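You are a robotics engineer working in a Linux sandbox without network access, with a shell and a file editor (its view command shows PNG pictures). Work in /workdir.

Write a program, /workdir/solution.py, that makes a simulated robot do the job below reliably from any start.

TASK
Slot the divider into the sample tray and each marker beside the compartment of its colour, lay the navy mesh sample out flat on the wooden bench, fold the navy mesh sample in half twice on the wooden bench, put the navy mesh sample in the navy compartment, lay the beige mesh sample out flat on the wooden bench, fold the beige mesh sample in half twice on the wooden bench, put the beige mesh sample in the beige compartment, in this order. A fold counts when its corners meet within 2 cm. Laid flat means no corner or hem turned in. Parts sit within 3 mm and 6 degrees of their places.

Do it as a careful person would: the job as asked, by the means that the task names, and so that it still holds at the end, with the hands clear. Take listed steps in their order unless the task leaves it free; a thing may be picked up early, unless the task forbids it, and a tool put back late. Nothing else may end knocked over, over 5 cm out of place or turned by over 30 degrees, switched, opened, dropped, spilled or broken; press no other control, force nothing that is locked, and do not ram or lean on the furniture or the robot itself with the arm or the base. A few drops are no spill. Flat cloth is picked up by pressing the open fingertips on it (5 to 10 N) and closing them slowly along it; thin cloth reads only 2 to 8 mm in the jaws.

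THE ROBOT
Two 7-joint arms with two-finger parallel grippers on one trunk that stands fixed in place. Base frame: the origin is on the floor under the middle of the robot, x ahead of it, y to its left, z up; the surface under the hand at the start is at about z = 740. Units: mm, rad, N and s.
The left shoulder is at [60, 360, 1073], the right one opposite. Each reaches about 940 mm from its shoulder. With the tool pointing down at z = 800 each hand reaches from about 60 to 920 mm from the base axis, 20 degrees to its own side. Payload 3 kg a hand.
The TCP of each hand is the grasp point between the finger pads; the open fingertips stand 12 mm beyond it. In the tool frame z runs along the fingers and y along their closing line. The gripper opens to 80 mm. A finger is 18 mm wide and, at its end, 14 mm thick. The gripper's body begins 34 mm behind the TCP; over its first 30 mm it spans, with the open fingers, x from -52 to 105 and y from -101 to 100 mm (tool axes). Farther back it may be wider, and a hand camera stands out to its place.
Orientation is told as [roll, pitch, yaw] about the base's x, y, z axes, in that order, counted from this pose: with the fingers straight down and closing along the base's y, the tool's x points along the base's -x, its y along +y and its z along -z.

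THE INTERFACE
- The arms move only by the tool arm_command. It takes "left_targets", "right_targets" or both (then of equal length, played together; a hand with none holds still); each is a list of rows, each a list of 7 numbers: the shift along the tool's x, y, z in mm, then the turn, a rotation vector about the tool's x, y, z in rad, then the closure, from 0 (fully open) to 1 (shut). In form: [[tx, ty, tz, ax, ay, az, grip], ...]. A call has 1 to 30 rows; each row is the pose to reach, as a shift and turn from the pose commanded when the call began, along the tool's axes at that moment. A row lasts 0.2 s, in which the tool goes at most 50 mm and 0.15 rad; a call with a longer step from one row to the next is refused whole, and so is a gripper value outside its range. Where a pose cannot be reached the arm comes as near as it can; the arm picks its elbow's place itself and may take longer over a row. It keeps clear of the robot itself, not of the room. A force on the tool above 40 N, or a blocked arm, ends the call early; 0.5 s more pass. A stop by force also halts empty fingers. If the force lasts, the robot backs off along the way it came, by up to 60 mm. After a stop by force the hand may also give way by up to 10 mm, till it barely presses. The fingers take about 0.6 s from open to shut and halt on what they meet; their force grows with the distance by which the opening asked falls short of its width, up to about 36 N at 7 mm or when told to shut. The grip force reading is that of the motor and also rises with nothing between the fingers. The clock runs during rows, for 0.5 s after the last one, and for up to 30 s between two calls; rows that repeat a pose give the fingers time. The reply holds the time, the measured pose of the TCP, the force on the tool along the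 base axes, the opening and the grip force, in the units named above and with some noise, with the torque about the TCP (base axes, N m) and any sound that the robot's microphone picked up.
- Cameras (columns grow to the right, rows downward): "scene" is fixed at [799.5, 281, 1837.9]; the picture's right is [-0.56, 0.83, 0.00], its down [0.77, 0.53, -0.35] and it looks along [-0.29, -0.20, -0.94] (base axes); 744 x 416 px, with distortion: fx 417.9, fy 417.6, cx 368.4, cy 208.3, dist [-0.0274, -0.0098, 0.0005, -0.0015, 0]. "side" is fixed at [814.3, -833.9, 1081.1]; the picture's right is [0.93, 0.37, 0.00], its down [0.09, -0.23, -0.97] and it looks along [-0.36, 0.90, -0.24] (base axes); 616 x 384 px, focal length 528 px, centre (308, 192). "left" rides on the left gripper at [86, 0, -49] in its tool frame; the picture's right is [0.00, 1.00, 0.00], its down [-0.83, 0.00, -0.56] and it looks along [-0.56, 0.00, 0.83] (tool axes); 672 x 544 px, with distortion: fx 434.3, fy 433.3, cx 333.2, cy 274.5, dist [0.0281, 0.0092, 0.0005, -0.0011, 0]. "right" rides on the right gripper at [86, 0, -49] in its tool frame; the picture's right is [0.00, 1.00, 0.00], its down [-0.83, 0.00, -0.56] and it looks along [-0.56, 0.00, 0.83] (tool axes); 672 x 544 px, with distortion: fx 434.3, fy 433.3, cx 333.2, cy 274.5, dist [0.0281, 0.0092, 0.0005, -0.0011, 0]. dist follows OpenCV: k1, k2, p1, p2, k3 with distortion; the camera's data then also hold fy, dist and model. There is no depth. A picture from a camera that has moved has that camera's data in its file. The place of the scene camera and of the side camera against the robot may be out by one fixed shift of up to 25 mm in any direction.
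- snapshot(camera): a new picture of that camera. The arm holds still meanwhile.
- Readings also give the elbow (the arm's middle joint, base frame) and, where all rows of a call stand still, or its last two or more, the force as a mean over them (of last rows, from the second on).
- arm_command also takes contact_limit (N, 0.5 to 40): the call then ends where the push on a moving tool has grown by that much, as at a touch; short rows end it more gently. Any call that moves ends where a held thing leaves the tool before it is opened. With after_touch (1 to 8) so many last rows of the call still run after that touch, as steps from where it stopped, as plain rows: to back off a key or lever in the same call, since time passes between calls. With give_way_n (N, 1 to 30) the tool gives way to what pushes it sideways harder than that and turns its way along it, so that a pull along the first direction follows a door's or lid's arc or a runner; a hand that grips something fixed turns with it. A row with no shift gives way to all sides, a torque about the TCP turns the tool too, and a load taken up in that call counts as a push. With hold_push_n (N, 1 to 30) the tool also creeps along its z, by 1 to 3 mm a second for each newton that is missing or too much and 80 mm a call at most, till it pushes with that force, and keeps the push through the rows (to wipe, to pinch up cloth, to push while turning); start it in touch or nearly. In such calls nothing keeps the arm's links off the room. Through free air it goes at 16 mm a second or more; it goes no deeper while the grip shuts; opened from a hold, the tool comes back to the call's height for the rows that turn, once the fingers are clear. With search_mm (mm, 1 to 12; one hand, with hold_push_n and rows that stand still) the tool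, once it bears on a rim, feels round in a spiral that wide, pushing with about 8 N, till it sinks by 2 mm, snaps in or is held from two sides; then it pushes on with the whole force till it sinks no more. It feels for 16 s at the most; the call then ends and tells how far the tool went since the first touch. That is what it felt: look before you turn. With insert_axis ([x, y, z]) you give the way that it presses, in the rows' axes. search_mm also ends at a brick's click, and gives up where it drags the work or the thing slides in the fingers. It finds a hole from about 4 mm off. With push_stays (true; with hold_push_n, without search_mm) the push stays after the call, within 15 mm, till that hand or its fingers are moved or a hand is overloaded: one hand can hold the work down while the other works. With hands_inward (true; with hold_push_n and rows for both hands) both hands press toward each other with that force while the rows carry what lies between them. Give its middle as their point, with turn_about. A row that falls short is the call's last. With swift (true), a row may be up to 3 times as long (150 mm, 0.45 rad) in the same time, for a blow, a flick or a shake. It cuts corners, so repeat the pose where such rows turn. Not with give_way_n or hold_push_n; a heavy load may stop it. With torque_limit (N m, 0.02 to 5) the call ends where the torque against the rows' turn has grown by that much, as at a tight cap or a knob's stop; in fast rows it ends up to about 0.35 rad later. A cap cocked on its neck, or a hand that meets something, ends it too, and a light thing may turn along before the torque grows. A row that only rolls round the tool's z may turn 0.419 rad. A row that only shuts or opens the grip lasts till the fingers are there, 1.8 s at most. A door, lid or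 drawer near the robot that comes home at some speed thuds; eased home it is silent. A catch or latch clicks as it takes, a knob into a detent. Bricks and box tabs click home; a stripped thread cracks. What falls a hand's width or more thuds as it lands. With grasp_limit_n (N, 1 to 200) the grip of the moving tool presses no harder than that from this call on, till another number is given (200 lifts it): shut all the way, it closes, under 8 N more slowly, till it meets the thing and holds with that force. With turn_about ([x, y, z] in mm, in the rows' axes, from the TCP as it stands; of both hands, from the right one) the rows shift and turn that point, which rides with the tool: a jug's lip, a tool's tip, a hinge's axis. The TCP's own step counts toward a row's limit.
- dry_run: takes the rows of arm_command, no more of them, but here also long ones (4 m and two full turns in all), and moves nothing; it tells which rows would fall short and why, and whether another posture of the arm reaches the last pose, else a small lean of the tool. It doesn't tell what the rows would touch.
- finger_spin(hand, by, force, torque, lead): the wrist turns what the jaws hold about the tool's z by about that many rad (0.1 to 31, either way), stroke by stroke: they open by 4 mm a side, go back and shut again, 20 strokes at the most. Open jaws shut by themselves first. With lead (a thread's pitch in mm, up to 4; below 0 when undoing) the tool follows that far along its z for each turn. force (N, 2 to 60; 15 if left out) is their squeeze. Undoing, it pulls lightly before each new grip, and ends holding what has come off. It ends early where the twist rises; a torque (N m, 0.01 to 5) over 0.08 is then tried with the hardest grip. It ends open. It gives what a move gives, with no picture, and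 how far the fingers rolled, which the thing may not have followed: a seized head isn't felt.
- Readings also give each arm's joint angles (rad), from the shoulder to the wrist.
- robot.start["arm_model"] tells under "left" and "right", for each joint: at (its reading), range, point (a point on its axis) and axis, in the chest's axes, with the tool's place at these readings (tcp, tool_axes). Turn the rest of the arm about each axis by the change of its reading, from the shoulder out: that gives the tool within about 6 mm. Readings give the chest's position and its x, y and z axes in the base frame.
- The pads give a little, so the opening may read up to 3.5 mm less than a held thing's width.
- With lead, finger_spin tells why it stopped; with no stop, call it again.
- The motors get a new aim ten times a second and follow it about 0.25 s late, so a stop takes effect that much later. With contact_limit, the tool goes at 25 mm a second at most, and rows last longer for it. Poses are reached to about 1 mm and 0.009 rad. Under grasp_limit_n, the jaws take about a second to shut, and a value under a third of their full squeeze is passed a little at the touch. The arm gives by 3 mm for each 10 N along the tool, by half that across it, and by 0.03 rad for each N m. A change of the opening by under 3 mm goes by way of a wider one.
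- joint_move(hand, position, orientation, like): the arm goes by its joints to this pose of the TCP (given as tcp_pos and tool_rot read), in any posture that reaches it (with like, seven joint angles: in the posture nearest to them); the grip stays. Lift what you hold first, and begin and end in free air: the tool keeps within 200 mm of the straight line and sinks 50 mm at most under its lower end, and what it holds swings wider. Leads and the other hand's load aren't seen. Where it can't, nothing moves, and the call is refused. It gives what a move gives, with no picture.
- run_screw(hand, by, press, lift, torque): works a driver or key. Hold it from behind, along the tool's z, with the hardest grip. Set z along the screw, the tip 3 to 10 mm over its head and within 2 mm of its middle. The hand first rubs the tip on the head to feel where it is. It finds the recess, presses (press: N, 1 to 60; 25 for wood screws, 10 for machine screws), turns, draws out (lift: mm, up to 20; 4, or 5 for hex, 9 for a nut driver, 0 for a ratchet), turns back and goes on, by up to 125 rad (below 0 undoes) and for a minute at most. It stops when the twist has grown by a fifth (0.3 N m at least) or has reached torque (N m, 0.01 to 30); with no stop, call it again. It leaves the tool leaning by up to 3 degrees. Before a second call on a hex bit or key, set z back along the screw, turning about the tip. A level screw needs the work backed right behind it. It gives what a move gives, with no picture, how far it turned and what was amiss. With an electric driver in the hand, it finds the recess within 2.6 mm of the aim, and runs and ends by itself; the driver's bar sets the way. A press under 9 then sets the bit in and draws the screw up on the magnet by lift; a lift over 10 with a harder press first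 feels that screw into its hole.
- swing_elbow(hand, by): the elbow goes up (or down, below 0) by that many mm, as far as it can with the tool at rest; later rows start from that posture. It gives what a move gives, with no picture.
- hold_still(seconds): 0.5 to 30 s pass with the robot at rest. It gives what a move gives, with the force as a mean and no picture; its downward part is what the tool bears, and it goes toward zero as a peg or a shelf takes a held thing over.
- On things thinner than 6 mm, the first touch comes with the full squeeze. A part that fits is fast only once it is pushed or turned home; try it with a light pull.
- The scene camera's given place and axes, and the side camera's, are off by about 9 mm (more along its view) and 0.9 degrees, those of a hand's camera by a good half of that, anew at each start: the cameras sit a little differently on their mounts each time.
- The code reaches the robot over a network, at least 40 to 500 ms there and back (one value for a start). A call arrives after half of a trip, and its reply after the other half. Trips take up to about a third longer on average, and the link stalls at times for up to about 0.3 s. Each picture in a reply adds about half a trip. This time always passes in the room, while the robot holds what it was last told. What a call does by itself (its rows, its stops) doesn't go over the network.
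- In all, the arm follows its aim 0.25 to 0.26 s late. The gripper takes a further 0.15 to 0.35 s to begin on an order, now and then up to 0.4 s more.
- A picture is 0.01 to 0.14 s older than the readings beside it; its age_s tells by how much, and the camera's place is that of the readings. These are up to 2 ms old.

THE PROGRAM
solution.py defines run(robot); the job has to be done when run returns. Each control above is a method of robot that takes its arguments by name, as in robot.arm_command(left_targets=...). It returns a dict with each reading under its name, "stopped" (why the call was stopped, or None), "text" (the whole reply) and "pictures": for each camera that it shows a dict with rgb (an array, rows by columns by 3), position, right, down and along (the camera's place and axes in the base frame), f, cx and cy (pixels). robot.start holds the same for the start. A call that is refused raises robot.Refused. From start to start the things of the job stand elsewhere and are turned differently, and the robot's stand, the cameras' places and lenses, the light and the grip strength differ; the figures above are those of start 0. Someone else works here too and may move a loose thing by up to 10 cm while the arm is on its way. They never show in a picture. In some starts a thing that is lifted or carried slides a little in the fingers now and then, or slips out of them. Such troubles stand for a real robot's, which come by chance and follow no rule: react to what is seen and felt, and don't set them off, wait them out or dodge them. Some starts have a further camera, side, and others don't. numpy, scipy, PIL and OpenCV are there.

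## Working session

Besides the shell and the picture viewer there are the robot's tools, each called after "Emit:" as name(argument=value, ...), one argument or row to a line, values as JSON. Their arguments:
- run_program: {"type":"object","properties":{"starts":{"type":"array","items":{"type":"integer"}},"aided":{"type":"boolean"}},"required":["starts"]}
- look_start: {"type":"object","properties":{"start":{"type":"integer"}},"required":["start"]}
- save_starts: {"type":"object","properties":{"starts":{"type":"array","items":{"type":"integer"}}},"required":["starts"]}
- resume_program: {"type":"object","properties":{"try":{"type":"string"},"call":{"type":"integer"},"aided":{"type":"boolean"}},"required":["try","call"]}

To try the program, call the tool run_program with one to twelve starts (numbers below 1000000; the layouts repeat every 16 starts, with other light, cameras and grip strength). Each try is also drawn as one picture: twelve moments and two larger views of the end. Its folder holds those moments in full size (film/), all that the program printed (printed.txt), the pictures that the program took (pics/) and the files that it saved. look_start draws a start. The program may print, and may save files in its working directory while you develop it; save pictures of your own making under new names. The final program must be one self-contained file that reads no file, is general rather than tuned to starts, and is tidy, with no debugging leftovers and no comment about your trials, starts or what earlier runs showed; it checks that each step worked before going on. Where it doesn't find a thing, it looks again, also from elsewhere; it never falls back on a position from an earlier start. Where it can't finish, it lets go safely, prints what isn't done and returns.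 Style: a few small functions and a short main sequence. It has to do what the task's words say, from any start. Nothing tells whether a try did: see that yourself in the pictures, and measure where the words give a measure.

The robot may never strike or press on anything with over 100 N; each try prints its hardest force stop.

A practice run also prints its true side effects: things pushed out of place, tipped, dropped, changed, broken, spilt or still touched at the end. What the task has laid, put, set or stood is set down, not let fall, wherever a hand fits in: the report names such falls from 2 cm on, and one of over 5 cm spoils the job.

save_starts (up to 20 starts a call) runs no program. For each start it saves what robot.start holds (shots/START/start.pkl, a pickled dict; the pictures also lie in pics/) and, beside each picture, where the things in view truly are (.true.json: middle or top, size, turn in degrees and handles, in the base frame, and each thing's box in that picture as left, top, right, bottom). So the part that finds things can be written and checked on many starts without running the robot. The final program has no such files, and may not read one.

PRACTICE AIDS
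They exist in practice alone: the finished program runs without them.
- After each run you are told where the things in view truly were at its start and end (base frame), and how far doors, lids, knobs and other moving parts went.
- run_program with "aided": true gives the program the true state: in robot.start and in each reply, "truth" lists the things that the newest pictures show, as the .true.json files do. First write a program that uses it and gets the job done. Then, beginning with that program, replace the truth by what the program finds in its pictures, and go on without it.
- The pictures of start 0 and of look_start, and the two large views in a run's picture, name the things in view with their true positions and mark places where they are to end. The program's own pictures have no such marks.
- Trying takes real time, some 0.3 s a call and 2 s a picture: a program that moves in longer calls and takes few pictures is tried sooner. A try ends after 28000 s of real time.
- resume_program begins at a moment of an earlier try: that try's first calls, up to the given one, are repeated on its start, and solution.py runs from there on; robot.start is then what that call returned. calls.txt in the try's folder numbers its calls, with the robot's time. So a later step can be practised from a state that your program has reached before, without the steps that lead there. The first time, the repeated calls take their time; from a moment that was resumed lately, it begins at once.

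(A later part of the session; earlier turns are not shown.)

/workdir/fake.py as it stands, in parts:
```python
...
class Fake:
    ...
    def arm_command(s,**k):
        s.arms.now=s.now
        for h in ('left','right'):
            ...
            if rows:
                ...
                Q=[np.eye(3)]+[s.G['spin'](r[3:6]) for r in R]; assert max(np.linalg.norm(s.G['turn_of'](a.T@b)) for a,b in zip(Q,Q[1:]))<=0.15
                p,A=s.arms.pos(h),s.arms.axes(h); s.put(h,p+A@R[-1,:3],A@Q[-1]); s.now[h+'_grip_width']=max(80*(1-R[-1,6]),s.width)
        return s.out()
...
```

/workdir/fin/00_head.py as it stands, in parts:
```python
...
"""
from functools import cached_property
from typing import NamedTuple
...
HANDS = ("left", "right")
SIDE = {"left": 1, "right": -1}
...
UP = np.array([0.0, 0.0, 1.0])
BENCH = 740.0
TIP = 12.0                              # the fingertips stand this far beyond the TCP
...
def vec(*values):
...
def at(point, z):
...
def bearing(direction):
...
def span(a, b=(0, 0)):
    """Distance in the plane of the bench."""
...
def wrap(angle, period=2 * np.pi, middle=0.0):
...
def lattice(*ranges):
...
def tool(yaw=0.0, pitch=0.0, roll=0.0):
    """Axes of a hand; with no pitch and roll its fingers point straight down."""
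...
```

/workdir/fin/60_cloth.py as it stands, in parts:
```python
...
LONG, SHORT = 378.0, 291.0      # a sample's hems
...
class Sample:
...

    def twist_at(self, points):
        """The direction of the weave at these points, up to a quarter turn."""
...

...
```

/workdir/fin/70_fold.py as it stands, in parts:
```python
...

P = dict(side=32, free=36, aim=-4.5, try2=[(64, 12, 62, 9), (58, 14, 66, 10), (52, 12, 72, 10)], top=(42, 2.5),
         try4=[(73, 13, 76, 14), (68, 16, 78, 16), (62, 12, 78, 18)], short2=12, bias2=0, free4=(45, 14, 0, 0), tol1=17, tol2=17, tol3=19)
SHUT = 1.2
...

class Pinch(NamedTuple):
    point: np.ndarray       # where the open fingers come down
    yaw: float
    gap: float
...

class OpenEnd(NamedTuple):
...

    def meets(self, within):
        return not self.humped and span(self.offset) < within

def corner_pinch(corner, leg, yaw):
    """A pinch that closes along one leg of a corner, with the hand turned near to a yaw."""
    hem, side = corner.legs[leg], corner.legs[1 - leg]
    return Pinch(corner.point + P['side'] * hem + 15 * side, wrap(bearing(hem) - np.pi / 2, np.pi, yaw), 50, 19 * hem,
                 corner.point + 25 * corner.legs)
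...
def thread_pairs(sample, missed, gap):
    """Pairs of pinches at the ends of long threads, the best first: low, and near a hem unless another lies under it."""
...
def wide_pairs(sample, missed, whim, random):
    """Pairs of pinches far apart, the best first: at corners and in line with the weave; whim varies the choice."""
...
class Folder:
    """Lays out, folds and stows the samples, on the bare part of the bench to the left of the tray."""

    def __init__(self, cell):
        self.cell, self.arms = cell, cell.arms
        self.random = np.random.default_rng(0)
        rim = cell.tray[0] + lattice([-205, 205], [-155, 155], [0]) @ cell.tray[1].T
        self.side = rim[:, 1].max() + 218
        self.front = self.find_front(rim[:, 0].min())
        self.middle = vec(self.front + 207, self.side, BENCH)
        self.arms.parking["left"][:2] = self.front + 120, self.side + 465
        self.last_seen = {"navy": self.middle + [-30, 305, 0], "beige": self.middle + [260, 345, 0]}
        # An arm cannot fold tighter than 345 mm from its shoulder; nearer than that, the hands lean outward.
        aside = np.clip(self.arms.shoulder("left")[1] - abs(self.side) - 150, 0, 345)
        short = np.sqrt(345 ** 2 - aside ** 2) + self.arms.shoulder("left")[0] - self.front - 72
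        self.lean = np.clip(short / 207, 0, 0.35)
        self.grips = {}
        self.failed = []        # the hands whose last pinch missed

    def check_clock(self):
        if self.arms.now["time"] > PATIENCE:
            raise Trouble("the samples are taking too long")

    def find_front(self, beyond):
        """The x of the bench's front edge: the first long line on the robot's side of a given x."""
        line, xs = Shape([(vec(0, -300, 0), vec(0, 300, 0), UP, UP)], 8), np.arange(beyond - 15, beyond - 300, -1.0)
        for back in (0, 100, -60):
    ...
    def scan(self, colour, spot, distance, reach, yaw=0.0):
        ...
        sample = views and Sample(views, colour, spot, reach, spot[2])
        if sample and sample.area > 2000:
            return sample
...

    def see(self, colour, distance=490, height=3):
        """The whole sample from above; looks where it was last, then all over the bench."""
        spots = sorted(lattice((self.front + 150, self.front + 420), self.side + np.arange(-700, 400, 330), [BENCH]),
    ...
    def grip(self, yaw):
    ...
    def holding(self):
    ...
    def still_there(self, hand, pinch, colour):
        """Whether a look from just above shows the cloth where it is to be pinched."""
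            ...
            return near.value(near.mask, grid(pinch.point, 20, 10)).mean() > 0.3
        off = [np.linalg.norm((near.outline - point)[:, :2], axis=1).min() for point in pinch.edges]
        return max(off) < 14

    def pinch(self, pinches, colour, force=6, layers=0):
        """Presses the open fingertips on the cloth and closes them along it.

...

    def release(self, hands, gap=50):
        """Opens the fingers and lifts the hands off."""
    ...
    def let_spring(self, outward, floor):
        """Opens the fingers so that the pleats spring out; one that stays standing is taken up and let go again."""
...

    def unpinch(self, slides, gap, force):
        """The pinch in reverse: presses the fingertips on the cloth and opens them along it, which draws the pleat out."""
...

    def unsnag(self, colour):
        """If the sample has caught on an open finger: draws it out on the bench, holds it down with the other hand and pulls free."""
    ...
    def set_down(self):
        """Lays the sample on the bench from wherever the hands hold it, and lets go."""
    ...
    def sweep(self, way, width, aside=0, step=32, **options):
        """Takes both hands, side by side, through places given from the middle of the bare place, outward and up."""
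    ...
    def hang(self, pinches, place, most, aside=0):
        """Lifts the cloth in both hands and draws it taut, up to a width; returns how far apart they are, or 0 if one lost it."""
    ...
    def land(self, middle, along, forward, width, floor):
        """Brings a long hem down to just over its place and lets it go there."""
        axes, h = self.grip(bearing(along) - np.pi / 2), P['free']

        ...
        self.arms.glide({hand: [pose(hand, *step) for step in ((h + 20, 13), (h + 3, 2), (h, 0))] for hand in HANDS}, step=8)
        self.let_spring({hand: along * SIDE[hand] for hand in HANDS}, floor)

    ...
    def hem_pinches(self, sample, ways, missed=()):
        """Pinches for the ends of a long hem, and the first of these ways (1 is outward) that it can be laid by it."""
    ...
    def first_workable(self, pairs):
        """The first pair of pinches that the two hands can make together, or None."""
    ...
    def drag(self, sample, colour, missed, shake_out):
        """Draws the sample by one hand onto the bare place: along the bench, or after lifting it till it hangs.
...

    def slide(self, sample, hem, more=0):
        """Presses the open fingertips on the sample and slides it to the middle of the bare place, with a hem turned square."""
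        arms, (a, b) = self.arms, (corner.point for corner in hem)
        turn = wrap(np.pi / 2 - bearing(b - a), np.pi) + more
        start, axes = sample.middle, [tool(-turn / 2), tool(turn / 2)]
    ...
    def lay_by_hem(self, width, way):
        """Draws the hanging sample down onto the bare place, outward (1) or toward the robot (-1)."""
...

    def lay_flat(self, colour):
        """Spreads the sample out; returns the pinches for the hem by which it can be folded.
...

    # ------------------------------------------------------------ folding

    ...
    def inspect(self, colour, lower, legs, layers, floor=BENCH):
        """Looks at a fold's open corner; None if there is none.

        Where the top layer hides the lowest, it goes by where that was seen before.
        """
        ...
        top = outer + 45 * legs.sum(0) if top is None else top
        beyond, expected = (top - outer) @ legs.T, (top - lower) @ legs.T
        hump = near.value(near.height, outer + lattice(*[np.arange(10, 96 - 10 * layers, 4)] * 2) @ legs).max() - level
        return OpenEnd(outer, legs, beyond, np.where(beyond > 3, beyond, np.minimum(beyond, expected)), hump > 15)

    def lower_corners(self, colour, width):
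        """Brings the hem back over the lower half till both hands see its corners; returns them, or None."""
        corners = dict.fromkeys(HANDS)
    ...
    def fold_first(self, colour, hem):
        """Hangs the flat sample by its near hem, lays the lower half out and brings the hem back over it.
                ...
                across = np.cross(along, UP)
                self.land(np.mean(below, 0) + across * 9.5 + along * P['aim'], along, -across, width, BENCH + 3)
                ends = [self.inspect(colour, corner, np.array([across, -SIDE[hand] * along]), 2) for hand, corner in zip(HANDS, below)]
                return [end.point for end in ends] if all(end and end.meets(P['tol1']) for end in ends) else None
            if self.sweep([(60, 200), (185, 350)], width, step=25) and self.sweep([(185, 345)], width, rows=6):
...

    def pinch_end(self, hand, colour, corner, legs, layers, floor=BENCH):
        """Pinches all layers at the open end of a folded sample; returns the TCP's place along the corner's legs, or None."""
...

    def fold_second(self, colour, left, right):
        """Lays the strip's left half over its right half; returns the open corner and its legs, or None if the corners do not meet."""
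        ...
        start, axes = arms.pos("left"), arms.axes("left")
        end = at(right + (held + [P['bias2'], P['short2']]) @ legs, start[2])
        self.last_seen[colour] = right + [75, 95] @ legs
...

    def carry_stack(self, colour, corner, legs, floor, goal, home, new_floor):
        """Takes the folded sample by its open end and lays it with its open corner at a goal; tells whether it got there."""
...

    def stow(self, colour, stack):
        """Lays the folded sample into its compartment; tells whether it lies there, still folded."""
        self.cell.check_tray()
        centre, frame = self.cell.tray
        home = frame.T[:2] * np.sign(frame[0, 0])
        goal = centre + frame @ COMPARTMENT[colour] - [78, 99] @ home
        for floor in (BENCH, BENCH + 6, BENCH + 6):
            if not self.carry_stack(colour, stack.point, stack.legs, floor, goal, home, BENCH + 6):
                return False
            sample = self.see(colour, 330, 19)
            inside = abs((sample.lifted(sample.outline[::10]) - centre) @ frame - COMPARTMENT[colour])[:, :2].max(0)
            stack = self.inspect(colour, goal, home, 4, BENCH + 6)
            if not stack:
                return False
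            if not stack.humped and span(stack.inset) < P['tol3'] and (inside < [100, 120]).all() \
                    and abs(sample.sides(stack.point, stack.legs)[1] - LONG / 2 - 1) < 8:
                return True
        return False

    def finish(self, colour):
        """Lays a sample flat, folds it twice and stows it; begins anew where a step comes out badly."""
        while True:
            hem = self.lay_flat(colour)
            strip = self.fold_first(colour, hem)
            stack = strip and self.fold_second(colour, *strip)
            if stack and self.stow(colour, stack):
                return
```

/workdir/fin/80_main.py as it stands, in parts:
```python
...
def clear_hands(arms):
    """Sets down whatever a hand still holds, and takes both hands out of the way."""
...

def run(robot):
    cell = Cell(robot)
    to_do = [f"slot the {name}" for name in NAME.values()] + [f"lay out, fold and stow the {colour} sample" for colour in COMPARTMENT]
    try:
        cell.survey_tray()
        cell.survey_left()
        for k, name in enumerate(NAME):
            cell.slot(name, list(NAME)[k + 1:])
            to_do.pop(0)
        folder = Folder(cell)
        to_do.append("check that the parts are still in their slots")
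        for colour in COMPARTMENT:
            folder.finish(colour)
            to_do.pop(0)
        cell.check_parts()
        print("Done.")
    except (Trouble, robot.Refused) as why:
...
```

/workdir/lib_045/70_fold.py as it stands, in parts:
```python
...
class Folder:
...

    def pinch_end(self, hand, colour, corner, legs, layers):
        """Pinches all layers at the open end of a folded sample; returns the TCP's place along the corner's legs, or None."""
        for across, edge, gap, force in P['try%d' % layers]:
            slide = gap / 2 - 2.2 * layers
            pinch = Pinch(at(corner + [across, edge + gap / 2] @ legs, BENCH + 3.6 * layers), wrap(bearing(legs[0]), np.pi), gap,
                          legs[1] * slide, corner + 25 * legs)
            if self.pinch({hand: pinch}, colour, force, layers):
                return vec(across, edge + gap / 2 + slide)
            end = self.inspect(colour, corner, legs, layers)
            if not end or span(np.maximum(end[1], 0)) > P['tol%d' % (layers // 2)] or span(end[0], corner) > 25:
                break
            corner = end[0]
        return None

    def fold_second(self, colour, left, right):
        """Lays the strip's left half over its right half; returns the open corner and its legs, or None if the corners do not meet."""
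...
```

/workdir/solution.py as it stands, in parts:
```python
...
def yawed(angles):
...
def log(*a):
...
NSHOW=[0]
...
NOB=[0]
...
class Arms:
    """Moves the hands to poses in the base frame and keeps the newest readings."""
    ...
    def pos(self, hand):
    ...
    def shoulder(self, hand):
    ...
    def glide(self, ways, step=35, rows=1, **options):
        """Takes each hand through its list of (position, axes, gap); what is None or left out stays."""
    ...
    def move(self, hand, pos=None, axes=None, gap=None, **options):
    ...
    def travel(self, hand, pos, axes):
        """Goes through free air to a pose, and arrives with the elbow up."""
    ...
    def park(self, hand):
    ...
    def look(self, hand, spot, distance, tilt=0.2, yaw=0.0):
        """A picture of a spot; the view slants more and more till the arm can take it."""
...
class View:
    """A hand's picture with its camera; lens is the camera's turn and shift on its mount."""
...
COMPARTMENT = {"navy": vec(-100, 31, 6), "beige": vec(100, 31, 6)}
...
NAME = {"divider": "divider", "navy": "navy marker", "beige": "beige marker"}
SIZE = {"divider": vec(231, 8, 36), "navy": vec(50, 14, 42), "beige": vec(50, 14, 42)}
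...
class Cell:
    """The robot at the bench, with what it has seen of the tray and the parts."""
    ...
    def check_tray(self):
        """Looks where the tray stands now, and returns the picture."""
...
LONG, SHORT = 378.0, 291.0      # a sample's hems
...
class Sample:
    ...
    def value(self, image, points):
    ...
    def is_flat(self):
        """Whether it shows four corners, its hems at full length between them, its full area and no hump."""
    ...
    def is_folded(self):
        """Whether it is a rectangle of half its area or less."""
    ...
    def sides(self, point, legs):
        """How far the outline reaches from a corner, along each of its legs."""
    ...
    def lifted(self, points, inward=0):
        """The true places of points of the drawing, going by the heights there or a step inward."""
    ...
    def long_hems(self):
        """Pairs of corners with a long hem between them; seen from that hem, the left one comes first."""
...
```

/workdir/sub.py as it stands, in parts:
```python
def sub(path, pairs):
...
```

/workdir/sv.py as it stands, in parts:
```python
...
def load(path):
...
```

```bash
cd /workdir && python3 - <<'E'
from sub import sub
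sub('fin/70_fold.py',[
("P = dict(side","\n\nclass Pinch",'''SHUT = 1.2          # the gap asked of jaws that hold cloth
INSET = 32          # a corner is pinched this far along its hem
MEET = 18           # corners nearer than this have met
FOLD_ASIDE = 75     # the folding is done this far to the left of where the sample lies flat
PATIENCE = 3000     # after so many seconds, nothing new is begun
READING = {0: (2.2, 30), 1: (2.2, 7.7), 2: (7.7, 15), 4: (14, 30)}     # the jaws' opening with so many layers; 0 is any number
# Pinches through two and four layers, in the order of trying: how far from the hem and from the open end, gap and force.
END_PINCHES = {2: ((64, 12, 62, 9), (58, 14, 66, 10), (52, 12, 72, 10)),
               4: ((73, 13, 76, 14), (68, 16, 78, 16), (62, 12, 78, 18))}
'''),
("    def meets(self, within):","\n\ndef corner_pinch",'''    def meets(self):
        return not self.humped and span(self.offset) < MEET
'''),
("P['side'] * hem",None,"INSET * hem"),
("    def __init__(self, cell):","    def check_clock",'''    def __init__(self, cell):
        self.cell, self.arms = cell, cell.arms
        self.random = np.random.default_rng(0)
        self.side = self.front = self.middle = self.lean = None
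        self.last_seen = {}
        self.grips = {}
        self.failed = []        # the hands whose last pinch missed

    def survey(self):
        """Marks out the bare place, between the tray and the bench's front edge."""
        centre, frame = self.cell.tray
        rim = centre + lattice([-205, 205], [-155, 155], [0]) @ frame.T
        self.side = rim[:, 1].max() + 218
        self.front = self.find_front(rim[:, 0].min())
        self.middle = vec(self.front + 207, self.side, BENCH)
        self.arms.parking["left"][:2] = self.front + 120, self.side + 465
        self.last_seen = {"navy": self.middle + [-30, 305, 0], "beige": self.middle + [260, 345, 0]}
        # An arm cannot fold tighter than 345 mm from its shoulder; nearer than that, the hands lean outward.
        aside = np.clip(self.arms.shoulder("left")[1] - abs(self.side) - 150, 0, 345)
        short = np.sqrt(345 ** 2 - aside ** 2) + self.arms.shoulder("left")[0] - self.front - 72
        self.lean = np.clip(short / 207, 0, 0.35)

'''),
("        if sample and sample.area > 2000:","\n    def see(","        return sample if sample and sample.area > 2000 else None\n"),
("        off = [np.linalg.norm((near.outline","\n    def pinch(","        return all(np.linalg.norm((near.outline - point)[:, :2], axis=1).min() < 14 for point in pinch.edges)\n"),
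("    def pinch(self, pinches","    def release(",'''    def touch_down(self, pinches, colour, plumb):
        """Sets the open fingertips on the cloth, if a last look shows it still there; tells whether they are on it."""
        arms, between = self.arms, np.mean([pinch.point for pinch in pinches.values()], 0)
        for hand in HANDS:
            if hand not in pinches or any(span(arms.pos(hand), pinches[other].point) < 300 for other in pinches if other != hand):
                arms.park(hand)
        axes = {hand: tool(pinch.yaw) if plumb else self.grip(pinch.yaw) for hand, pinch in pinches.items()}
        for hand, pinch in pinches.items():
            if not any(arms.travel(hand, at(pinch.point + aside, BENCH + height), axes[hand])
                       for aside, height in (((pinch.point - between) * 0.35 + [30, 0, 0], 220), (vec(30, 0, 0), 220), (0, 180))):
                return False

        def over(height):
            return {hand: at(pinch.point, BENCH + height) - axes[hand][:, 2] * TIP for hand, pinch in pinches.items()}

        arms.glide({hand: [(pos - [20 * plumb, 0, 0], axes[hand], 80)] for hand, pos in over(120).items()})
        if not all(self.still_there(hand, pinch, colour) for hand, pinch in pinches.items()):
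            return False
        arms.glide({hand: [(pos, axes[hand], pinches[hand].gap)] for hand, pos in over(33).items()}, step=20)
        arms.glide({hand: [(pos, axes[hand])] for hand, pos in over(5 + 9 * self.lean).items()}, step=5, contact_limit=4)
        if any(arms.pos(hand)[2] > BENCH + TIP + 26 for hand in pinches):
            self.release(pinches)
            return False
        return True

    def pinch(self, pinches, colour, force=6, layers=0):
        """Presses the open fingertips on the cloth and closes them along it.

        Tells whether every hand holds it, and by that many layers if a number is given.
        """
        arms, self.failed = self.arms, list(pinches)
        if self.touch_down(pinches, colour, layers > 1):
            arms.glide({hand: [(None,)] for hand in pinches}, rows=4, hold_push_n=force)
            arms.glide({hand: [(arms.pos(hand) + pinch.slide, None, SHUT)] for hand, pinch in pinches.items()}, rows=14, hold_push_n=force)
            self.failed = [hand for hand in pinches if not READING[layers][0] < arms.width(hand) < READING[layers][1]]
            if self.failed:
                self.unpinch(pinches)
        return not self.failed

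'''),
("    def unpinch(self, slides","    def unsnag(",'''    def unpinch(self, pinches):
        """The pinch in reverse: presses the fingertips on the cloth and opens them along it, which draws the pleat out."""
        arms, gap = self.arms, max(pinch.gap for pinch in pinches.values())
        arms.glide({hand: [(None,)] for hand in pinches}, rows=4, hold_push_n=3)
        arms.glide({hand: [(arms.pos(hand) - pinch.slide, None, gap)] for hand, pinch in pinches.items()}, rows=12, hold_push_n=3)
        self.release(pinches, gap)

'''),
("        axes, h = self.grip(bearing(along) - np.pi / 2), P['free']","        self.let_spring({hand: along",'''        axes = self.grip(bearing(along) - np.pi / 2)

        def pose(hand, height, short):
            return at(middle + along * SIDE[hand] * width / 2 - forward * short, floor + height) - axes[:, 2] * TIP, axes

        self.arms.glide({hand: [pose(hand, *step) for step in ((56, 20), (39, 9), (36, 7))] for hand in HANDS}, step=8)
'''),
("def slide(self, sample, hem, more=0)",None,"def slide(self, sample, hem)"),
("np.pi) + more",None,"np.pi)"),
("    def lay_flat(self, colour):","    # ------------------------------------------------------------ folding",'''    def spreading_pinches(self, sample, missed, spreads):
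        """Two pinches by which a sample that shows no long hem can be spread, with their force and layers; or None."""
        if spreads >= 4 or sample.middle[1] < self.side - 205:
            return None
        gap, force, layers = (42, 2.5, 1) if sample.is_folded() else (58, 6, 0) if missed else (50, 4, 1)
        pinches = self.first_workable(thread_pairs(sample, missed, gap))
        near = span(sample.middle, self.middle) < (340 if sample.is_heaped() else 150)
        if not pinches and near and not sample.is_folded():
            pinches, force, layers = self.first_workable(wide_pairs(sample, missed, 25 * spreads, self.random)), 6, 0
        return pinches and (pinches, force, layers)

    def spread(self, pinches, way):
        """Hangs the pinched sample up and draws it out on the bare place: by a long hem in the given way, else outward."""
        taut = LONG - 2 * INSET - 36
        width = self.hang(pinches, (-185 * way, 350), taut) if way else self.hang(pinches, (-140, 390), 470, 27)
        if way and width > taut - 22:
            self.lay_by_hem(width, way)
        elif width and self.sweep([(-170, 380), (-175, 320), (-110, 240), (15, 110), (120, 32)], width - 4, 27):
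            self.release(HANDS)
        self.set_down()

    def lay_flat(self, colour):
        """Spreads the sample out; returns the pinches for the hem by which it can be folded.

        By both corners of a long hem it falls flat. By the ends of a long thread it trails such a hem.
        By any two places far apart, or by one corner, it mostly shows such a thread.
        """
        way, missed, spreads, slid = 1, [], 0, False
        while True:
            self.check_clock()
            sample = self.see(colour)
            near, _ = self.hem_pinches(sample, [-1], missed)
            if near and sample.is_flat() and span(sample.middle, self.middle) < 120:
                print(f"The {colour} sample lies flat.")
                return near
            hem, way = (None, 0) if sample.is_folded() else self.hem_pinches(sample, [-way, way] if way else [-1, 1], missed)
            slid = not (slid or hem or sample.is_folded()) and span(sample.middle, self.middle) < 150 and bool(sample.long_hems())
            if slid:
                self.slide(sample, sample.long_hems()[0])
                continue
            pinches, force, layers = (hem, 6, 1) if hem else self.spreading_pinches(sample, missed, spreads) or (None, 0, 0)
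            if not pinches:
                miss = self.drag(sample, colour, missed, spreads > 0 or sample.is_heaped())
                missed, spreads = (missed + miss, spreads) if miss else ([], 0)
            elif self.pinch(pinches, colour, force, layers * (len(missed) < 5)):
                self.spread(pinches, way)
                self.last_seen[colour], missed, spreads = self.middle, [], spreads + (not hem)
            else:
                missed += [pinches[hand].point for hand in self.failed]

'''),
("        return OpenEnd(outer, legs, beyond","\n    def lower_corners",'''        end = OpenEnd(outer, legs, beyond, np.where(beyond > 3, beyond, np.minimum(beyond, expected)), hump > 15 or top[2] > level + 7.5)
        print(f"The {colour} sample in {layers} layers: top corner {span(end.inset):.0f} mm from the rest, hump {hump:.0f} mm.")
        return end
'''),
("along * P['aim']",None,"along * -4"),
("across * 9.5 + along * -4",None,"across * 9.5 - along * 4"),
("end.meets(P['tol1'])",None,"end.meets()"),
("    def pinch_end(","    def fold_second",'''    def pinch_end(self, hand, colour, corner, legs, layers):
        """Pinches all layers at the open end of a folded sample; returns the TCP's place along the corner's legs, or None."""
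        for across, edge, gap, force in END_PINCHES[layers]:
            slide = gap / 2 - 2.2 * layers
            pinch = Pinch(at(corner + [across, edge + gap / 2] @ legs, BENCH + 3.6 * layers), wrap(bearing(legs[0]), np.pi), gap,
                          legs[1] * slide, corner + 25 * legs)
            if self.pinch({hand: pinch}, colour, force, layers):
                return vec(across, edge + gap / 2 + slide)
            end = self.inspect(colour, corner, legs, layers)
            if not end or span(end.inset) > MEET + 2 or span(end.point, corner) > 25:
                break
            corner = end.point
        return None

'''),
("[P['bias2'], P['short2']]",None,"[0, 12]"),
("        if end:\n            whole","    def carry_stack",'''        return end if end and end.meets() else None

'''),
("    def carry_stack","    def finish(",'''    def stow(self, colour, stack):
        """Takes the folded sample by its open end and lays it into its compartment; tells whether it lies there, still folded."""
        self.cell.check_tray()
        arms, (centre, frame) = self.arms, self.cell.tray
        legs = frame.T[:2] * np.sign(frame[0, 0])
        goal = centre + frame @ COMPARTMENT[colour] - [78, 99] @ legs
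        held = self.pinch_end("right", colour, stack.point, stack.legs, 4)
        if held is None:
            return False
        start, axes = arms.pos("right"), tool(bearing(legs[0]))
        end = at(goal + held @ legs, start[2] + 6)
        way = [(start + stack.legs[1] * along + UP * rise,) for along, rise in ((10, 40), (50, 140), (60, 210))]
        way += [(end + legs[1] * along + UP * rise, axes) for along, rise in ((88, 210), (88, 112), (48, 72), (17, 46), (9, 40))]
        self.last_seen[colour] = goal + [75, 95] @ legs
        if not arms.glide({"right": way[:5]}, step=28) or not self.holding():
            self.set_down()
            return False
        arms.glide({"right": way[5:]}, step=14)
        self.let_spring({"right": -1.9 * legs[1]}, BENCH + 15)
        sample = self.in_compartment(colour)
        stack = sample and self.inspect(colour, goal, legs, 4, BENCH + 6)
        return stack and not stack.humped and span(stack.inset) < MEET and abs(sample.sides(stack.point, stack.legs)[1] - LONG / 2 - 2) < 9

    def in_compartment(self, colour):
        """The sample as seen from above, if it lies within its compartment's walls, else None."""
        sample, (centre, frame) = self.see(colour, 330, 19), self.cell.tray
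        reach = abs((sample.lifted(sample.outline[::10]) - centre) @ frame - COMPARTMENT[colour])[:, :2].max(0)
        return sample if (reach < [100, 120]).all() else None

'''),
])
s=open('fin/70_fold.py').read()
s=s[:s.index("    def finish(")]+'''    def finish(self, colour):
        """Lays a sample flat, folds it twice and stows it; begins anew where a step comes out badly."""
        while True:
            strip = self.fold_first(colour, self.lay_flat(colour))
            stack = strip and self.fold_second(colour, *strip)
            if stack and self.stow(colour, stack):
                return
            print(f"The {colour} sample came out badly and is laid out again.")


'''
open('fin/70_fold.py','w').write(s)
s=open('fin/80_main.py').read()
s=s[:s.index("def run(")]+'''def run(robot):
    cell = Cell(robot)
    folder = Folder(cell)
    steps = [("find the tray", cell.survey),
             *[(f"slot the {NAME[name]}", partial(cell.slot, name)) for name in NAME],
             ("find a bare place on the bench", folder.survey),
             *[(f"lay out, fold and stow the {colour} sample", partial(folder.finish, colour)) for colour in COMPARTMENT],
             ("check that the parts are still in their slots", cell.check_parts)]
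    try:
        while steps:
            steps[0][1]()
            print(f"Done: {steps.pop(0)[0]}.")
    except Exception as why:
        print(f"Stopped by {why!r}. Not done: {'; '.join(name for name, _ in steps)}.")
    clear_hands(cell.arms)
'''
open('fin/80_main.py','w').write(s)
sub('fin/00_head.py',[("import cached_property",None,"import cached_property, partial")])
E
cat > mkf.sh <<'E'
#!/bin/bash
cd /workdir; cat fin/*.py > solution.py; python3 -c "import ast;ast.parse(open('solution.py').read())"; python3 -m pyflakes solution.py 2>/dev/null; wc -l solution.py; grep -nE "log\(|P\[|NSHOW|NOB|time\.|open\(" solution.py | grep -v "np.log"
E
chmod +x mkf.sh; ./mkf.sh; grep -h "^stowed" runs/051_start*/log.txt | cut -d']' -f1 | tr '\n' ' '; grep -h "^fold2" runs/05[12]_start*/log.txt | cut -d']' -f1 | tr '\n' ' '; cat kv.py
```

```text
1898 solution.py
stowed [87.06, 108.91 stowed [80.58, 98.34 stowed [82.82, 110.46 stowed [77.75, 98.04 stowed [78.28, 93.58 stowed [76.76, 98.27 stowed [87.44, 110.55 stowed [81.22, 95.99 stowed [81.17, 101.35 stowed [82.56, 96.67 stowed [83.7, 96.31 stowed [81.55, 93.26 stowed [90.76, 102.69 stowed [89.06, 109.72 stowed [84.38, 106.44 stowed [78.29, 94.65 stowed [102.02, 101.96 stowed [94.26, 100.42 stowed [75.44, 102.46 stowed [82.35, 103.18 stowed [86.82, 112.03 stowed [82.83, 114.2 stowed [83.2, 113.38 stowed [77.67, 108.04 stowed [81.82, 108.47 stowed [95.0, 111.12 stowed [95.69, 104.87 stowed [79.15, 117.24 stowed [95.88, 105.14 stowed [95.04, 113.82 stowed [94.22, 106.22 stowed [98.14, 109.59 stowed [92.52, 108.32 stowed [86.5, 103.17 stowed [79.78, 99.42 stowed [89.47, 112.47 stowed [83.32, 95.09 stowed [82.14, 102.39 stowed [84.9, 113.54 stowed [86.36, 106.27 stowed [92.26, 108.18 fold2 [-3.68, 2.23 fold2 [0.41, 3.42 fold2 [-0.91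, -1.16 fold2 [-4.23, 3.54 fold2 [-0.74, 0.53 fold2 [-7.04, 12.9 fold2 [-4.27, 5.23 fold2 [3.43, -0.24 fold2 [-0.14, 3.96 fold2 [-4.88, 0.48 fold2 [-6.54, 1.65 fold2 [-4.55, 0.97 fold2 [-2.22, -0.02 fold2 [-7.54, 8.39 fold2 [1.07, 7.81 fold2 [0.25, 7.48 fold2 [1.31, 1.59 fold2 [-2.64, -0.7 fold2 [-2.24, 2.31 fold2 [-3.64, 4.39 fold2 [-0.84, -0.71 fold2 [-1.34, 4.53 fold2 [-7.89, 2.7 fold2 [-9.03, 0.81 fold2 [-5.62, 5.69 fold2 [0.8, 0.39 fold2 [-4.89, 3.81 fold2 [3.55, 6.24 fold2 [-5.45, -0.34 fold2 [-2.58, 3.23 fold2 [-9.21, 4.51 fold2 [-2.05, -0.38 fold2 [0.02, 2.83 fold2 [-2.26, -3.24 fold2 [-4.59, -0.21 fold2 [-20.68, -6.23 exec(open('/workdir/sv.py').read())
def kv(p):
    v=pickle.load(open(p,'rb')); K=v['inner']
    return View(dict(rgb=v['rgb'],position=v['place'],right=v['frame'][:,0],down=v['frame'][:,1],along=v['frame'][:,2],f=K[0,0],fy=K[1,1],cx=K[0,2],cy=K[1,2]),v['lens'])
import re, os
def hm(m,lo,span): return cv2.applyColorMap((np.clip((m.height-lo)/span,0,1)*255).astype(np.uint8),cv2.COLORMAP_TURBO)[...,::-1]
def gam(v): r=v.rgb; return 255*(r/255)**(0.6 if np.median(r[150:350,250:420])<110 else 1.3)
def crop(p,box=(90,390,130,530),size=(280,210)):
    if not os.path.exists(p): return np.zeros((size[1],size[0],3))
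    return cv2.resize(gam(kv(p))[box[0]:box[1],box[2]:box[3]],size,interpolation=cv2.INTER_AREA)
def smp(pre,c,reach,z):
    V=[kv(f'{pre}_{k}.pkl') for k in range(3)]
    return Sample(V,c,V[0].on_plane(V[0].inner[:2,2]-[0,55],z)[0],reach,z)
import glob
def pic(run,L,i,g=0.65):
    n=sum(' snap ' in l for l in L[:i]); fs=sorted((f for f in glob.glob(f'{run}/pics/*.png') if not os.path.basename(f).startswith('000')),key=lambda f:int(os.path.basename(f).split('_')[0]))
    return 255*(cv2.imread(fs[n-1])[...,::-1]/255.)**g
def tag(im,t,s=1.2):
    im=np.clip(im,0,255).astype(np.uint8).copy(); cv2.putText(im,str(t),(4,int(28*s)),0,s,(255,0,0),max(1,int(2.2*s))); return im
def lines(run): return open(run+'/log.txt').read().split('\n')
```

```bash
cd /workdir && python3 - <<'E'
from sub import sub
sub('fin/60_cloth.py',[("    def twist_at(",None,'''    def is_heaped(self):
        return self.area < 0.7 * LONG * SHORT

    def twist_at(''')])
sub('fin/70_fold.py',[("def in_compartment(self, colour):",None,"def in_compartment(self, colour, slack=3):"),
("(reach < [100, 120]).all()",None,"(reach - [97, 117] < slack).all()"),
('''is laid out again.")
''',None,'''is laid out again.")

    def check_samples(self):
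        """Makes sure that each sample still lies in its compartment."""
        self.cell.check_tray()
        for colour in COMPARTMENT:
            if not self.in_compartment(colour, 12):
                self.finish(colour)
''')])
sub('fin/80_main.py',[('             ("check that the parts',None,'             ("check that the samples are still in their compartments", folder.check_samples),\n             ("check that the parts')])
E
./mkf.sh; cat sv.py; cat > t45.py <<'E'
# replay smoke test of the final file with saved views
import sys,pickle,glob,re,numpy as np
exec(open('/workdir/solution.py').read()); from fake import Fake
def kv(p):
    v=pickle.load(open(p,'rb')); K=v['inner']
    return View(dict(rgb=v['rgb'],position=v['place'],right=v['frame'][:,0],down=v['frame'][:,1],along=v['frame'][:,2],f=K[0,0],fy=K[1,1],cx=K[0,2],cy=K[1,2]),v['lens'])
for rn,skip in (('052_start426',[7]),('052_start427',[]),('052_start403',[])):
    L=open(f'runs/{rn}/log.txt').read(); t=eval(re.search(r'^tray (\[.*?\]) (\S+)',L,re.M).group(1)); front=float(re.search(r'^zone (\S+)',L,re.M).group(1))
    W=iter([eval(x) for x in re.findall(r'^pinched (\[.*?\])',L,re.M)])
    r=Fake(globals(),3,0); seq=iter([n for n in range(1,30) if n not in skip and glob.glob(f'runs/{rn}/s{n:02d}_0.pkl')][:9 if skip else 12])
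    def scan(s,hand,spot,distance,tilt=.12,yaw=0):
        s.look(hand,spot,distance,tilt,yaw); n=next(seq); print(' scan',n,distance,end=''); return [kv(f'runs/{rn}/s{n:02d}_{k}.pkl') for k in range(3)]
    Arms.scan=scan
    def survey(s): s.tray=(vec(*t),np.eye(3))
    Cell.survey=survey; Cell.check_tray=lambda s:None; Folder.find_front=lambda s,b:front
    def fp(s,name,others):
        s.parts[name]=(vec(t[0]+100,t[1]+330,762),yawed(np.pi/2)); r.width=SIZE[name][1]-1; return []
    Cell.find_parts=fp; Cell.pick=lambda s,n,g,v:(s.arms.move('right',gap=0),1); Cell.looks_seated=lambda *a:True; tray_near=lambda *a:None
    if 'ph' not in globals(): ph=Cell.press_home; td=Folder.touch_down
    Cell.press_home=lambda s,n:(ph(s,n),1)
    Folder.still_there=lambda *a:True
    def touch(s,p,c,pl): r.width=min(next(W)); return td(s,p,c,pl)
    Folder.touch_down=touch
    m=re.search(r'^fold1 \S+ \S+ (\[.*?\]) (\[.*?\])',L,re.M)
    Folder.corner_below=lambda s,h,c: m and vec(*eval(m.group(1+(h=='right'))))
    run(r); print(r.bad)
E
python3 t45.py
```

```text
1909 solution.py
import pickle, glob, sys, numpy as np, cv2
src = ''.join(open(f).read() for f in sorted(glob.glob('/workdir/lib/[0-8]*.py')))
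exec(src); log = lambda *a: None
def load(path):
    d = pickle.load(open(path,'rb')); out = {}; lens = {'left': np.zeros(6), 'right': np.zeros(6)}
    for k, v in d.items():
        if k == 'truth' or v is None: out[k] = v; continue
        K=v['inner']; w = View(dict(rgb=v['rgb'],position=v['place'],right=v['frame'][:,0],down=v['frame'][:,1],along=v['frame'][:,2],f=K[0,0],fy=K[1,1],cx=K[0,2],cy=K[1,2],dist=v['dist']),None)
        w.lens = lens['left' if k[:2] in ('lt','lp','na','be') or k=='ovL' else 'right']; out[k] = w
    out['lens'] = lens
    return out
SV = {int(p.split('start')[1].split('/')[0]): p for p in glob.glob('/workdir/runs/024_*/survey.pkl')}
def sheet(ims, cols, w=None, out='/workdir/v/a.png', labels=None):
    ims = [np.clip(i,0,255).astype(np.uint8) for i in ims]
    ims = [cv2.cvtColor(i, cv2.COLOR_GRAY2RGB) if i.ndim==2 else i for i in ims]
    if w: ims = [cv2.resize(i,(w,int(i.shape[0]*w/i.shape[1])),interpolation=cv2.INTER_AREA if w<i.shape[1] else cv2.INTER_CUBIC) for i in ims]
    H = max(i.shape[0] for i in ims); W = max(i.shape[1] for i in ims); rows = -(-len(ims)//cols)
    S = np.zeros((rows*H, cols*W, 3), np.uint8)
    for k,i in enumerate(ims):
        y,x = k//cols*H, k%cols*W; S[y:y+i.shape[0], x:x+i.shape[1]] = i
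        if labels: cv2.putText(S,str(labels[k]),(x+3,y+14),0,0.5,(255,0,0),1)
    cv2.imwrite(out, S[...,::-1])
def loadc(s):
    d=load(SV[s]); tray,lens=pickle.load(open('/workdir/calib.pkl','rb'))[s]
    for h in lens: d['lens'][h][:]=lens[h]
    d['tray']=tray
    return d
import json
def pv(path, lens):
    j=json.load(open(path[:-4]+'.json')); j=j.get('camera',j) if isinstance(j.get('camera'),dict) else j
    j['rgb']=cv2.imread(path)[...,::-1]; return View(j,lens)
def calib(run):
    lens=np.zeros(6); P=sorted(glob.glob(run+'/pics/*_right.png'))[1:]; V=[pv(p,lens) for p in P]
    pose=tray_in(V[0]); views=V[:4]
    seeds = [TRAY.fit([view], *TRAY.hunt([view], pose[0][None], pose[1][None], [10, 10, 6, .02, .02, .03]), range(6), signed=True) for view in views]
    tray = TRAY.fit(views, at(pose[0], BENCH), yawed(bearing(pose[1][:, 0])), [0, 1, 5], [lens], True, seeds)
    return V, tray
def draw(m):
    t=m.tone; im=np.clip((280*np.exp(t)-12)/(1+np.exp(t)),0,255); im=np.clip((im-im[m.seen].mean())*1.3+140,0,255).astype(np.uint8); im[~m.seen]//=3
    P=lambda p:(int(round(p[1]-m.origin[1])),int(round(p[0]-m.origin[0])))
    if m.area:
        for p in m.outline[::2]: im[P(p)[::-1]]=(255,0,0)
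    for c in m.corners:
        for l in c.legs: cv2.line(im,P(c.point),P(c.point+l*c.clear),(0,255,0),1)
        cv2.putText(im,str(int(c.clear)),P(c.point+c.legs.sum(0)*25),0,0.6,(255,255,0),2)
    return im
Done: find the tray.
Stopped by Trouble('the divider would not go into its slot'). Not done: slot the divider; slot the navy marker; slot the beige marker; find a bare place on the bench; lay out, fold and stow the navy sample; lay out, fold and stow the beige sample; check that the samples are still in their compartments; check that the parts are still in their slots.
[]
Done: find the tray.
Stopped by Trouble('the divider would not go into its slot'). Not done: slot the divider; slot the navy marker; slot the beige marker; find a bare place on the bench; lay out, fold and stow the navy sample; lay out, fold and stow the beige sample; check that the samples are still in their compartments; check that the parts are still in their slots.
[]
Done: find the tray.
Stopped by Trouble('the divider would not go into its slot'). Not done: slot the divider; slot the navy marker; slot the beige marker; find a bare place on the bench; lay out, fold and stow the navy sample; lay out, fold and stow the beige sample; check that the samples are still in their compartments; check that the parts are still in their slots.
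[]
```

```bash
cd /workdir && sed -e 's/^    run(r); print(r.bad)/    import functools\n    def tr(f):\n        def g(*a,**k):\n            o=f(*a,**k); print(f.__name__, str(o)[:40].replace("\\n"," ")); return o\n        return g\n    for n in ("insert","bring","feel_in","rearrange","is_home"): setattr(Cell,n,tr(getattr(Cell,n)))\n    plan_transfer=tr(plan_transfer); run(r); break/' t45.py > /tmp/t.py; PYTHONPATH=. python3 /tmp/t.py | head -12
```

```text
Traceback (most recent call last):
  File "/tmp/t.py", line 3, in <module>
    exec(open('/workdir/solution.py').read()); from fake import Fake
    ~~~~^^^^^^^^^^^^^^^^^^^^^^^^^^^^^^^^^^^^^
  File "<string>", line 8, in <module>
ModuleNotFoundError: No module named 'cv2'
```

```bash
cd /workdir && cp /tmp/t.py t46.py; python3 t46.py | head -12
```

```text
Done: find the tray.
plan_transfer (Grasp(point=array([45.,  0.,  9.]), fra
bring True
bring True
feel_in 0
bring True
bring True
feel_in 0
bring True
bring True
feel_in 0
bring True
```

```bash
cd /workdir && sed -i "s/s.put(h,p+A@R\[-1,:3\],A@Q\[-1\])/s.put(h,p+A@R[-1,:3]-[0,0,5*(k.get('hold_push_n')==7)],A@Q[-1])/" fake.py && time python3 t45.py
```

```text
Done: find the tray.
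Done: slot the divider.
Done: slot the navy marker.
Done: slot the beige marker.
Done: find a bare place on the bench.
 scan 1 490 scan 2 490 scan 3 490The navy sample lies flat.
 scan 4 230The navy sample in 2 layers: top corner 13 mm from the rest, hump 7 mm.
 scan 5 230The navy sample in 2 layers: top corner 5 mm from the rest, hump 5 mm.
The navy sample came out badly and is laid out again.
 scan 6 490 scan 8 500 scan 9 500 scan 10 600Stopped by StopIteration(). Not done: lay out, fold and stow the navy sample; lay out, fold and stow the beige sample; check that the samples are still in their compartments; check that the parts are still in their slots.
[]
Done: find the tray.
Done: slot the divider.
Done: slot the navy marker.
Done: slot the beige marker.
Done: find a bare place on the bench.
 scan 1 490 scan 2 490 scan 3 490 scan 4 490 scan 5 490 scan 6 490 scan 7 490 scan 8 490 scan 9 490 scan 10 500 scan 11 490 scan 12 490The navy sample lies flat.
Stopped by StopIteration(). Not done: lay out, fold and stow the navy sample; lay out, fold and stow the beige sample; check that the samples are still in their compartments; check that the parts are still in their slots.
[]
Done: find the tray.
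Done: slot the divider.
Done: slot the navy marker.
Done: slot the beige marker.
Done: find a bare place on the bench.
 scan 1 490 scan 2 490 scan 3 490 scan 4 490 scan 5 490 scan 6 490 scan 7 490 scan 8 490 scan 9 490 scan 10 490 scan 11 490 scan 12 490Stopped by StopIteration(). Not done: lay out, fold and stow the navy sample; lay out, fold and stow the beige sample; check that the samples are still in their compartments; check that the parts are still in their slots.
[]
real	0m45.898s
user	0m54.946s
sys	0m6.087s
```

```bash
cd /workdir && python3 - <<'E'
from sub import sub
sub('fin/70_fold.py',[("Where the top layer hides the lowest, it goes by where that was seen before.",None,"Where the top layer hides the lowest on the bench, it goes by where that was seen before."),
("        beyond, expected = (top","\n    def lower_corners",'''        inset, expected = (top - outer) @ legs.T, (top - lower) @ legs.T
        offset = np.where((inset > 3) | (floor > BENCH), inset, np.minimum(inset, expected))
        hump = near.value(near.height, outer + lattice(*[np.arange(10, 96 - 10 * layers, 4)] * 2) @ legs).max() - level
        print(f"The {colour} sample in {layers} layers: corners {span(offset):.0f} mm apart, hump {hump:.0f} mm.")
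        return OpenEnd(outer, legs, inset, offset, hump > 15 or top[2] > level + 7.5)
'''),
("not stack.humped and span(stack.inset) < MEET and",None,"stack.meets() and")])
E
./mkf.sh; sed -i "s/(('052_start426',\[7\]),('052_start427',\[\]),('052_start403',\[\]))/(('052_start439',[8]),('052_start442',[8]))/" t45.py; sed -i 's/^    run(r); print(r.bad)/    COMPARTMENT.pop("beige",0); seq=iter(list(seq)+[9]); run(r); print(r.bad)/' t45.py; python3 t45.py; awk 'length>140' solution.py | wc -l; awk 'length>120' solution.py | wc -l
```

```text
1909 solution.py
Done: find the tray.
Done: slot the divider.
Done: slot the navy marker.
Done: slot the beige marker.
Done: find a bare place on the bench.
 scan 1 490 scan 2 490 scan 3 490 scan 4 490The navy sample lies flat.
 scan 5 230The navy sample in 2 layers: corners 7 mm apart, hump 7 mm.
 scan 6 230The navy sample in 2 layers: corners 8 mm apart, hump 4 mm.
 scan 7 230The navy sample in 4 layers: corners 7 mm apart, hump 6 mm.
 scan 9 330The navy sample came out badly and is laid out again.
 scan 10 490 scan 9 490Stopped by StopIteration(). Not done: lay out, fold and stow the navy sample; check that the samples are still in their compartments; check that the parts are still in their slots.
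[]
Done: find the tray.
Done: slot the divider.
Done: slot the navy marker.
Done: slot the beige marker.
Done: find a bare place on the bench.
 scan 1 490 scan 2 490 scan 3 500 scan 4 490The navy sample lies flat.
 scan 5 230The navy sample in 2 layers: corners 10 mm apart, hump 7 mm.
 scan 6 230The navy sample in 2 layers: corners 7 mm apart, hump 5 mm.
 scan 7 230Stopped by IndexError('index -1 is out of bounds for axis 0 with size 0'). Not done: lay out, fold and stow the navy sample; check that the samples are still in their compartments; check that the parts are still in their slots.
[]
3
96
```

```bash
cd /workdir && sed -e "s/exec(open('\/workdir\/solution.py').read())/exec(compile(open('\/workdir\/solution.py').read().replace('except Exception as why','except StopIteration as why'),'solution.py','exec'))/" -e "s/('052_start439',\[8\]),//" t45.py > t46.py; python3 t46.py 2>&1 | tail -22; grep -E "^(see|inspect|fold)" runs/052_start442/log.txt | cut -c1-120
```

```text
Traceback (most recent call last):
  File "/workdir/t46.py", line 7, in <module>
    for rn,skip in (('052_start442',[8])):
        ^^^^^^^
ValueError: too many values to unpack (expected 2)
see s01 navy 55263 True [389.0, 348.0] 274 257 128.4 [120, 52] 
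see s02 navy 66994 True [515.0, 94.0] 494 244 89.4 [120, 57, 49] 
see s03 navy 65941 True [514.0, 92.0] 481 242 90.7 [120, 53, 51] 
see s04 navy 111630 True [500.0, 79.0] 380 306 87.1 [120, 120, 120, 120] FLAT
fold1 275.096 376.807 [402.2, 304.25, 743.0] [396.19, -72.51, 743.0] 32 36
inspect 2 s05 beyond [-0.0, 8.0] exp [-6.0, 8.0] hump 7 z 5 4 turn -1
inspect 2 s06 beyond [4.0, -2.0] exp [3.0, -7.0] hump 5 z 8 8 turn -1
inspect 4 s07 beyond [3.0, 7.0] exp [-1.0, 7.0] hump 12 z 15 13 turn -2
see s08 navy 28471 True [471.0, 16.0] 190 153 87.7 [120, 120, 120, 120] 
fold2 [-4.59, -0.21] sides [152.26, 189.92] box [190.3, 153.31]
see s09 navy 28012 True [629.0, -291.0] 187 154 90.0 [120, 120, 120, 120] 
inspect 4 s10 beyond [-1.0, 8.0] exp [3.0, 28.0] hump 11 z 17 15 turn -2
see s11 navy 26500 True [466.0, 29.0] 177 161 93.3 [108, 120, 120] 
inspect 4 s12 beyond [-1.0, 5.0] exp [5.0, 29.0] hump 29 z 17 15 turn 3
```

```bash
cd /workdir && sed -i "s/(('052_start442',\[8\]))/(('052_start442',[8]),)/" t46.py; python3 t46.py 2>&1 | tail -32 | cut -c1-170
```

```text
    end = self.inspect(colour, corner, legs, layers)
  File "solution.py", line 1753, in inspect
    near = self.scan(colour, at(lower + legs.sum(0) * 20, floor + 3.6 * layers), 230, 110)
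  File "solution.py", line 1422, in scan
    sample = views and Sample(views, colour, spot, reach, spot[2])
                       ~~~~~~^^^^^^^^^^^^^^^^^^^^^^^^^^^^^^^^^^^^^
  File "solution.py", line 1070, in __init__
    self.weave, self.twist, bare = self.find_weave()
                                   ~~~~~~~~~~~~~~~^^
  File "solution.py", line 1244, in find_weave
    noise = np.percentile(floor[self.seen], 30)
    return _quantile_unchecked(
        a, q, axis, out, overwrite_input, method, keepdims, weights)
    return _ureduce(a,
                    func=_quantile_ureduce_func,
    ...<5 lines>...
                    overwrite_input=overwrite_input,
                    method=method)
    r = func(a, **kwargs)
    result = _quantile(arr,
                       quantiles=q,
    ...<2 lines>...
                       out=out,
                       weights=wgt)
    slices_having_nans = np.isnan(arr[-1, ...])
                                  ~~~^^^^^^^^^
IndexError: index -1 is out of bounds for axis 0 with size 0
```

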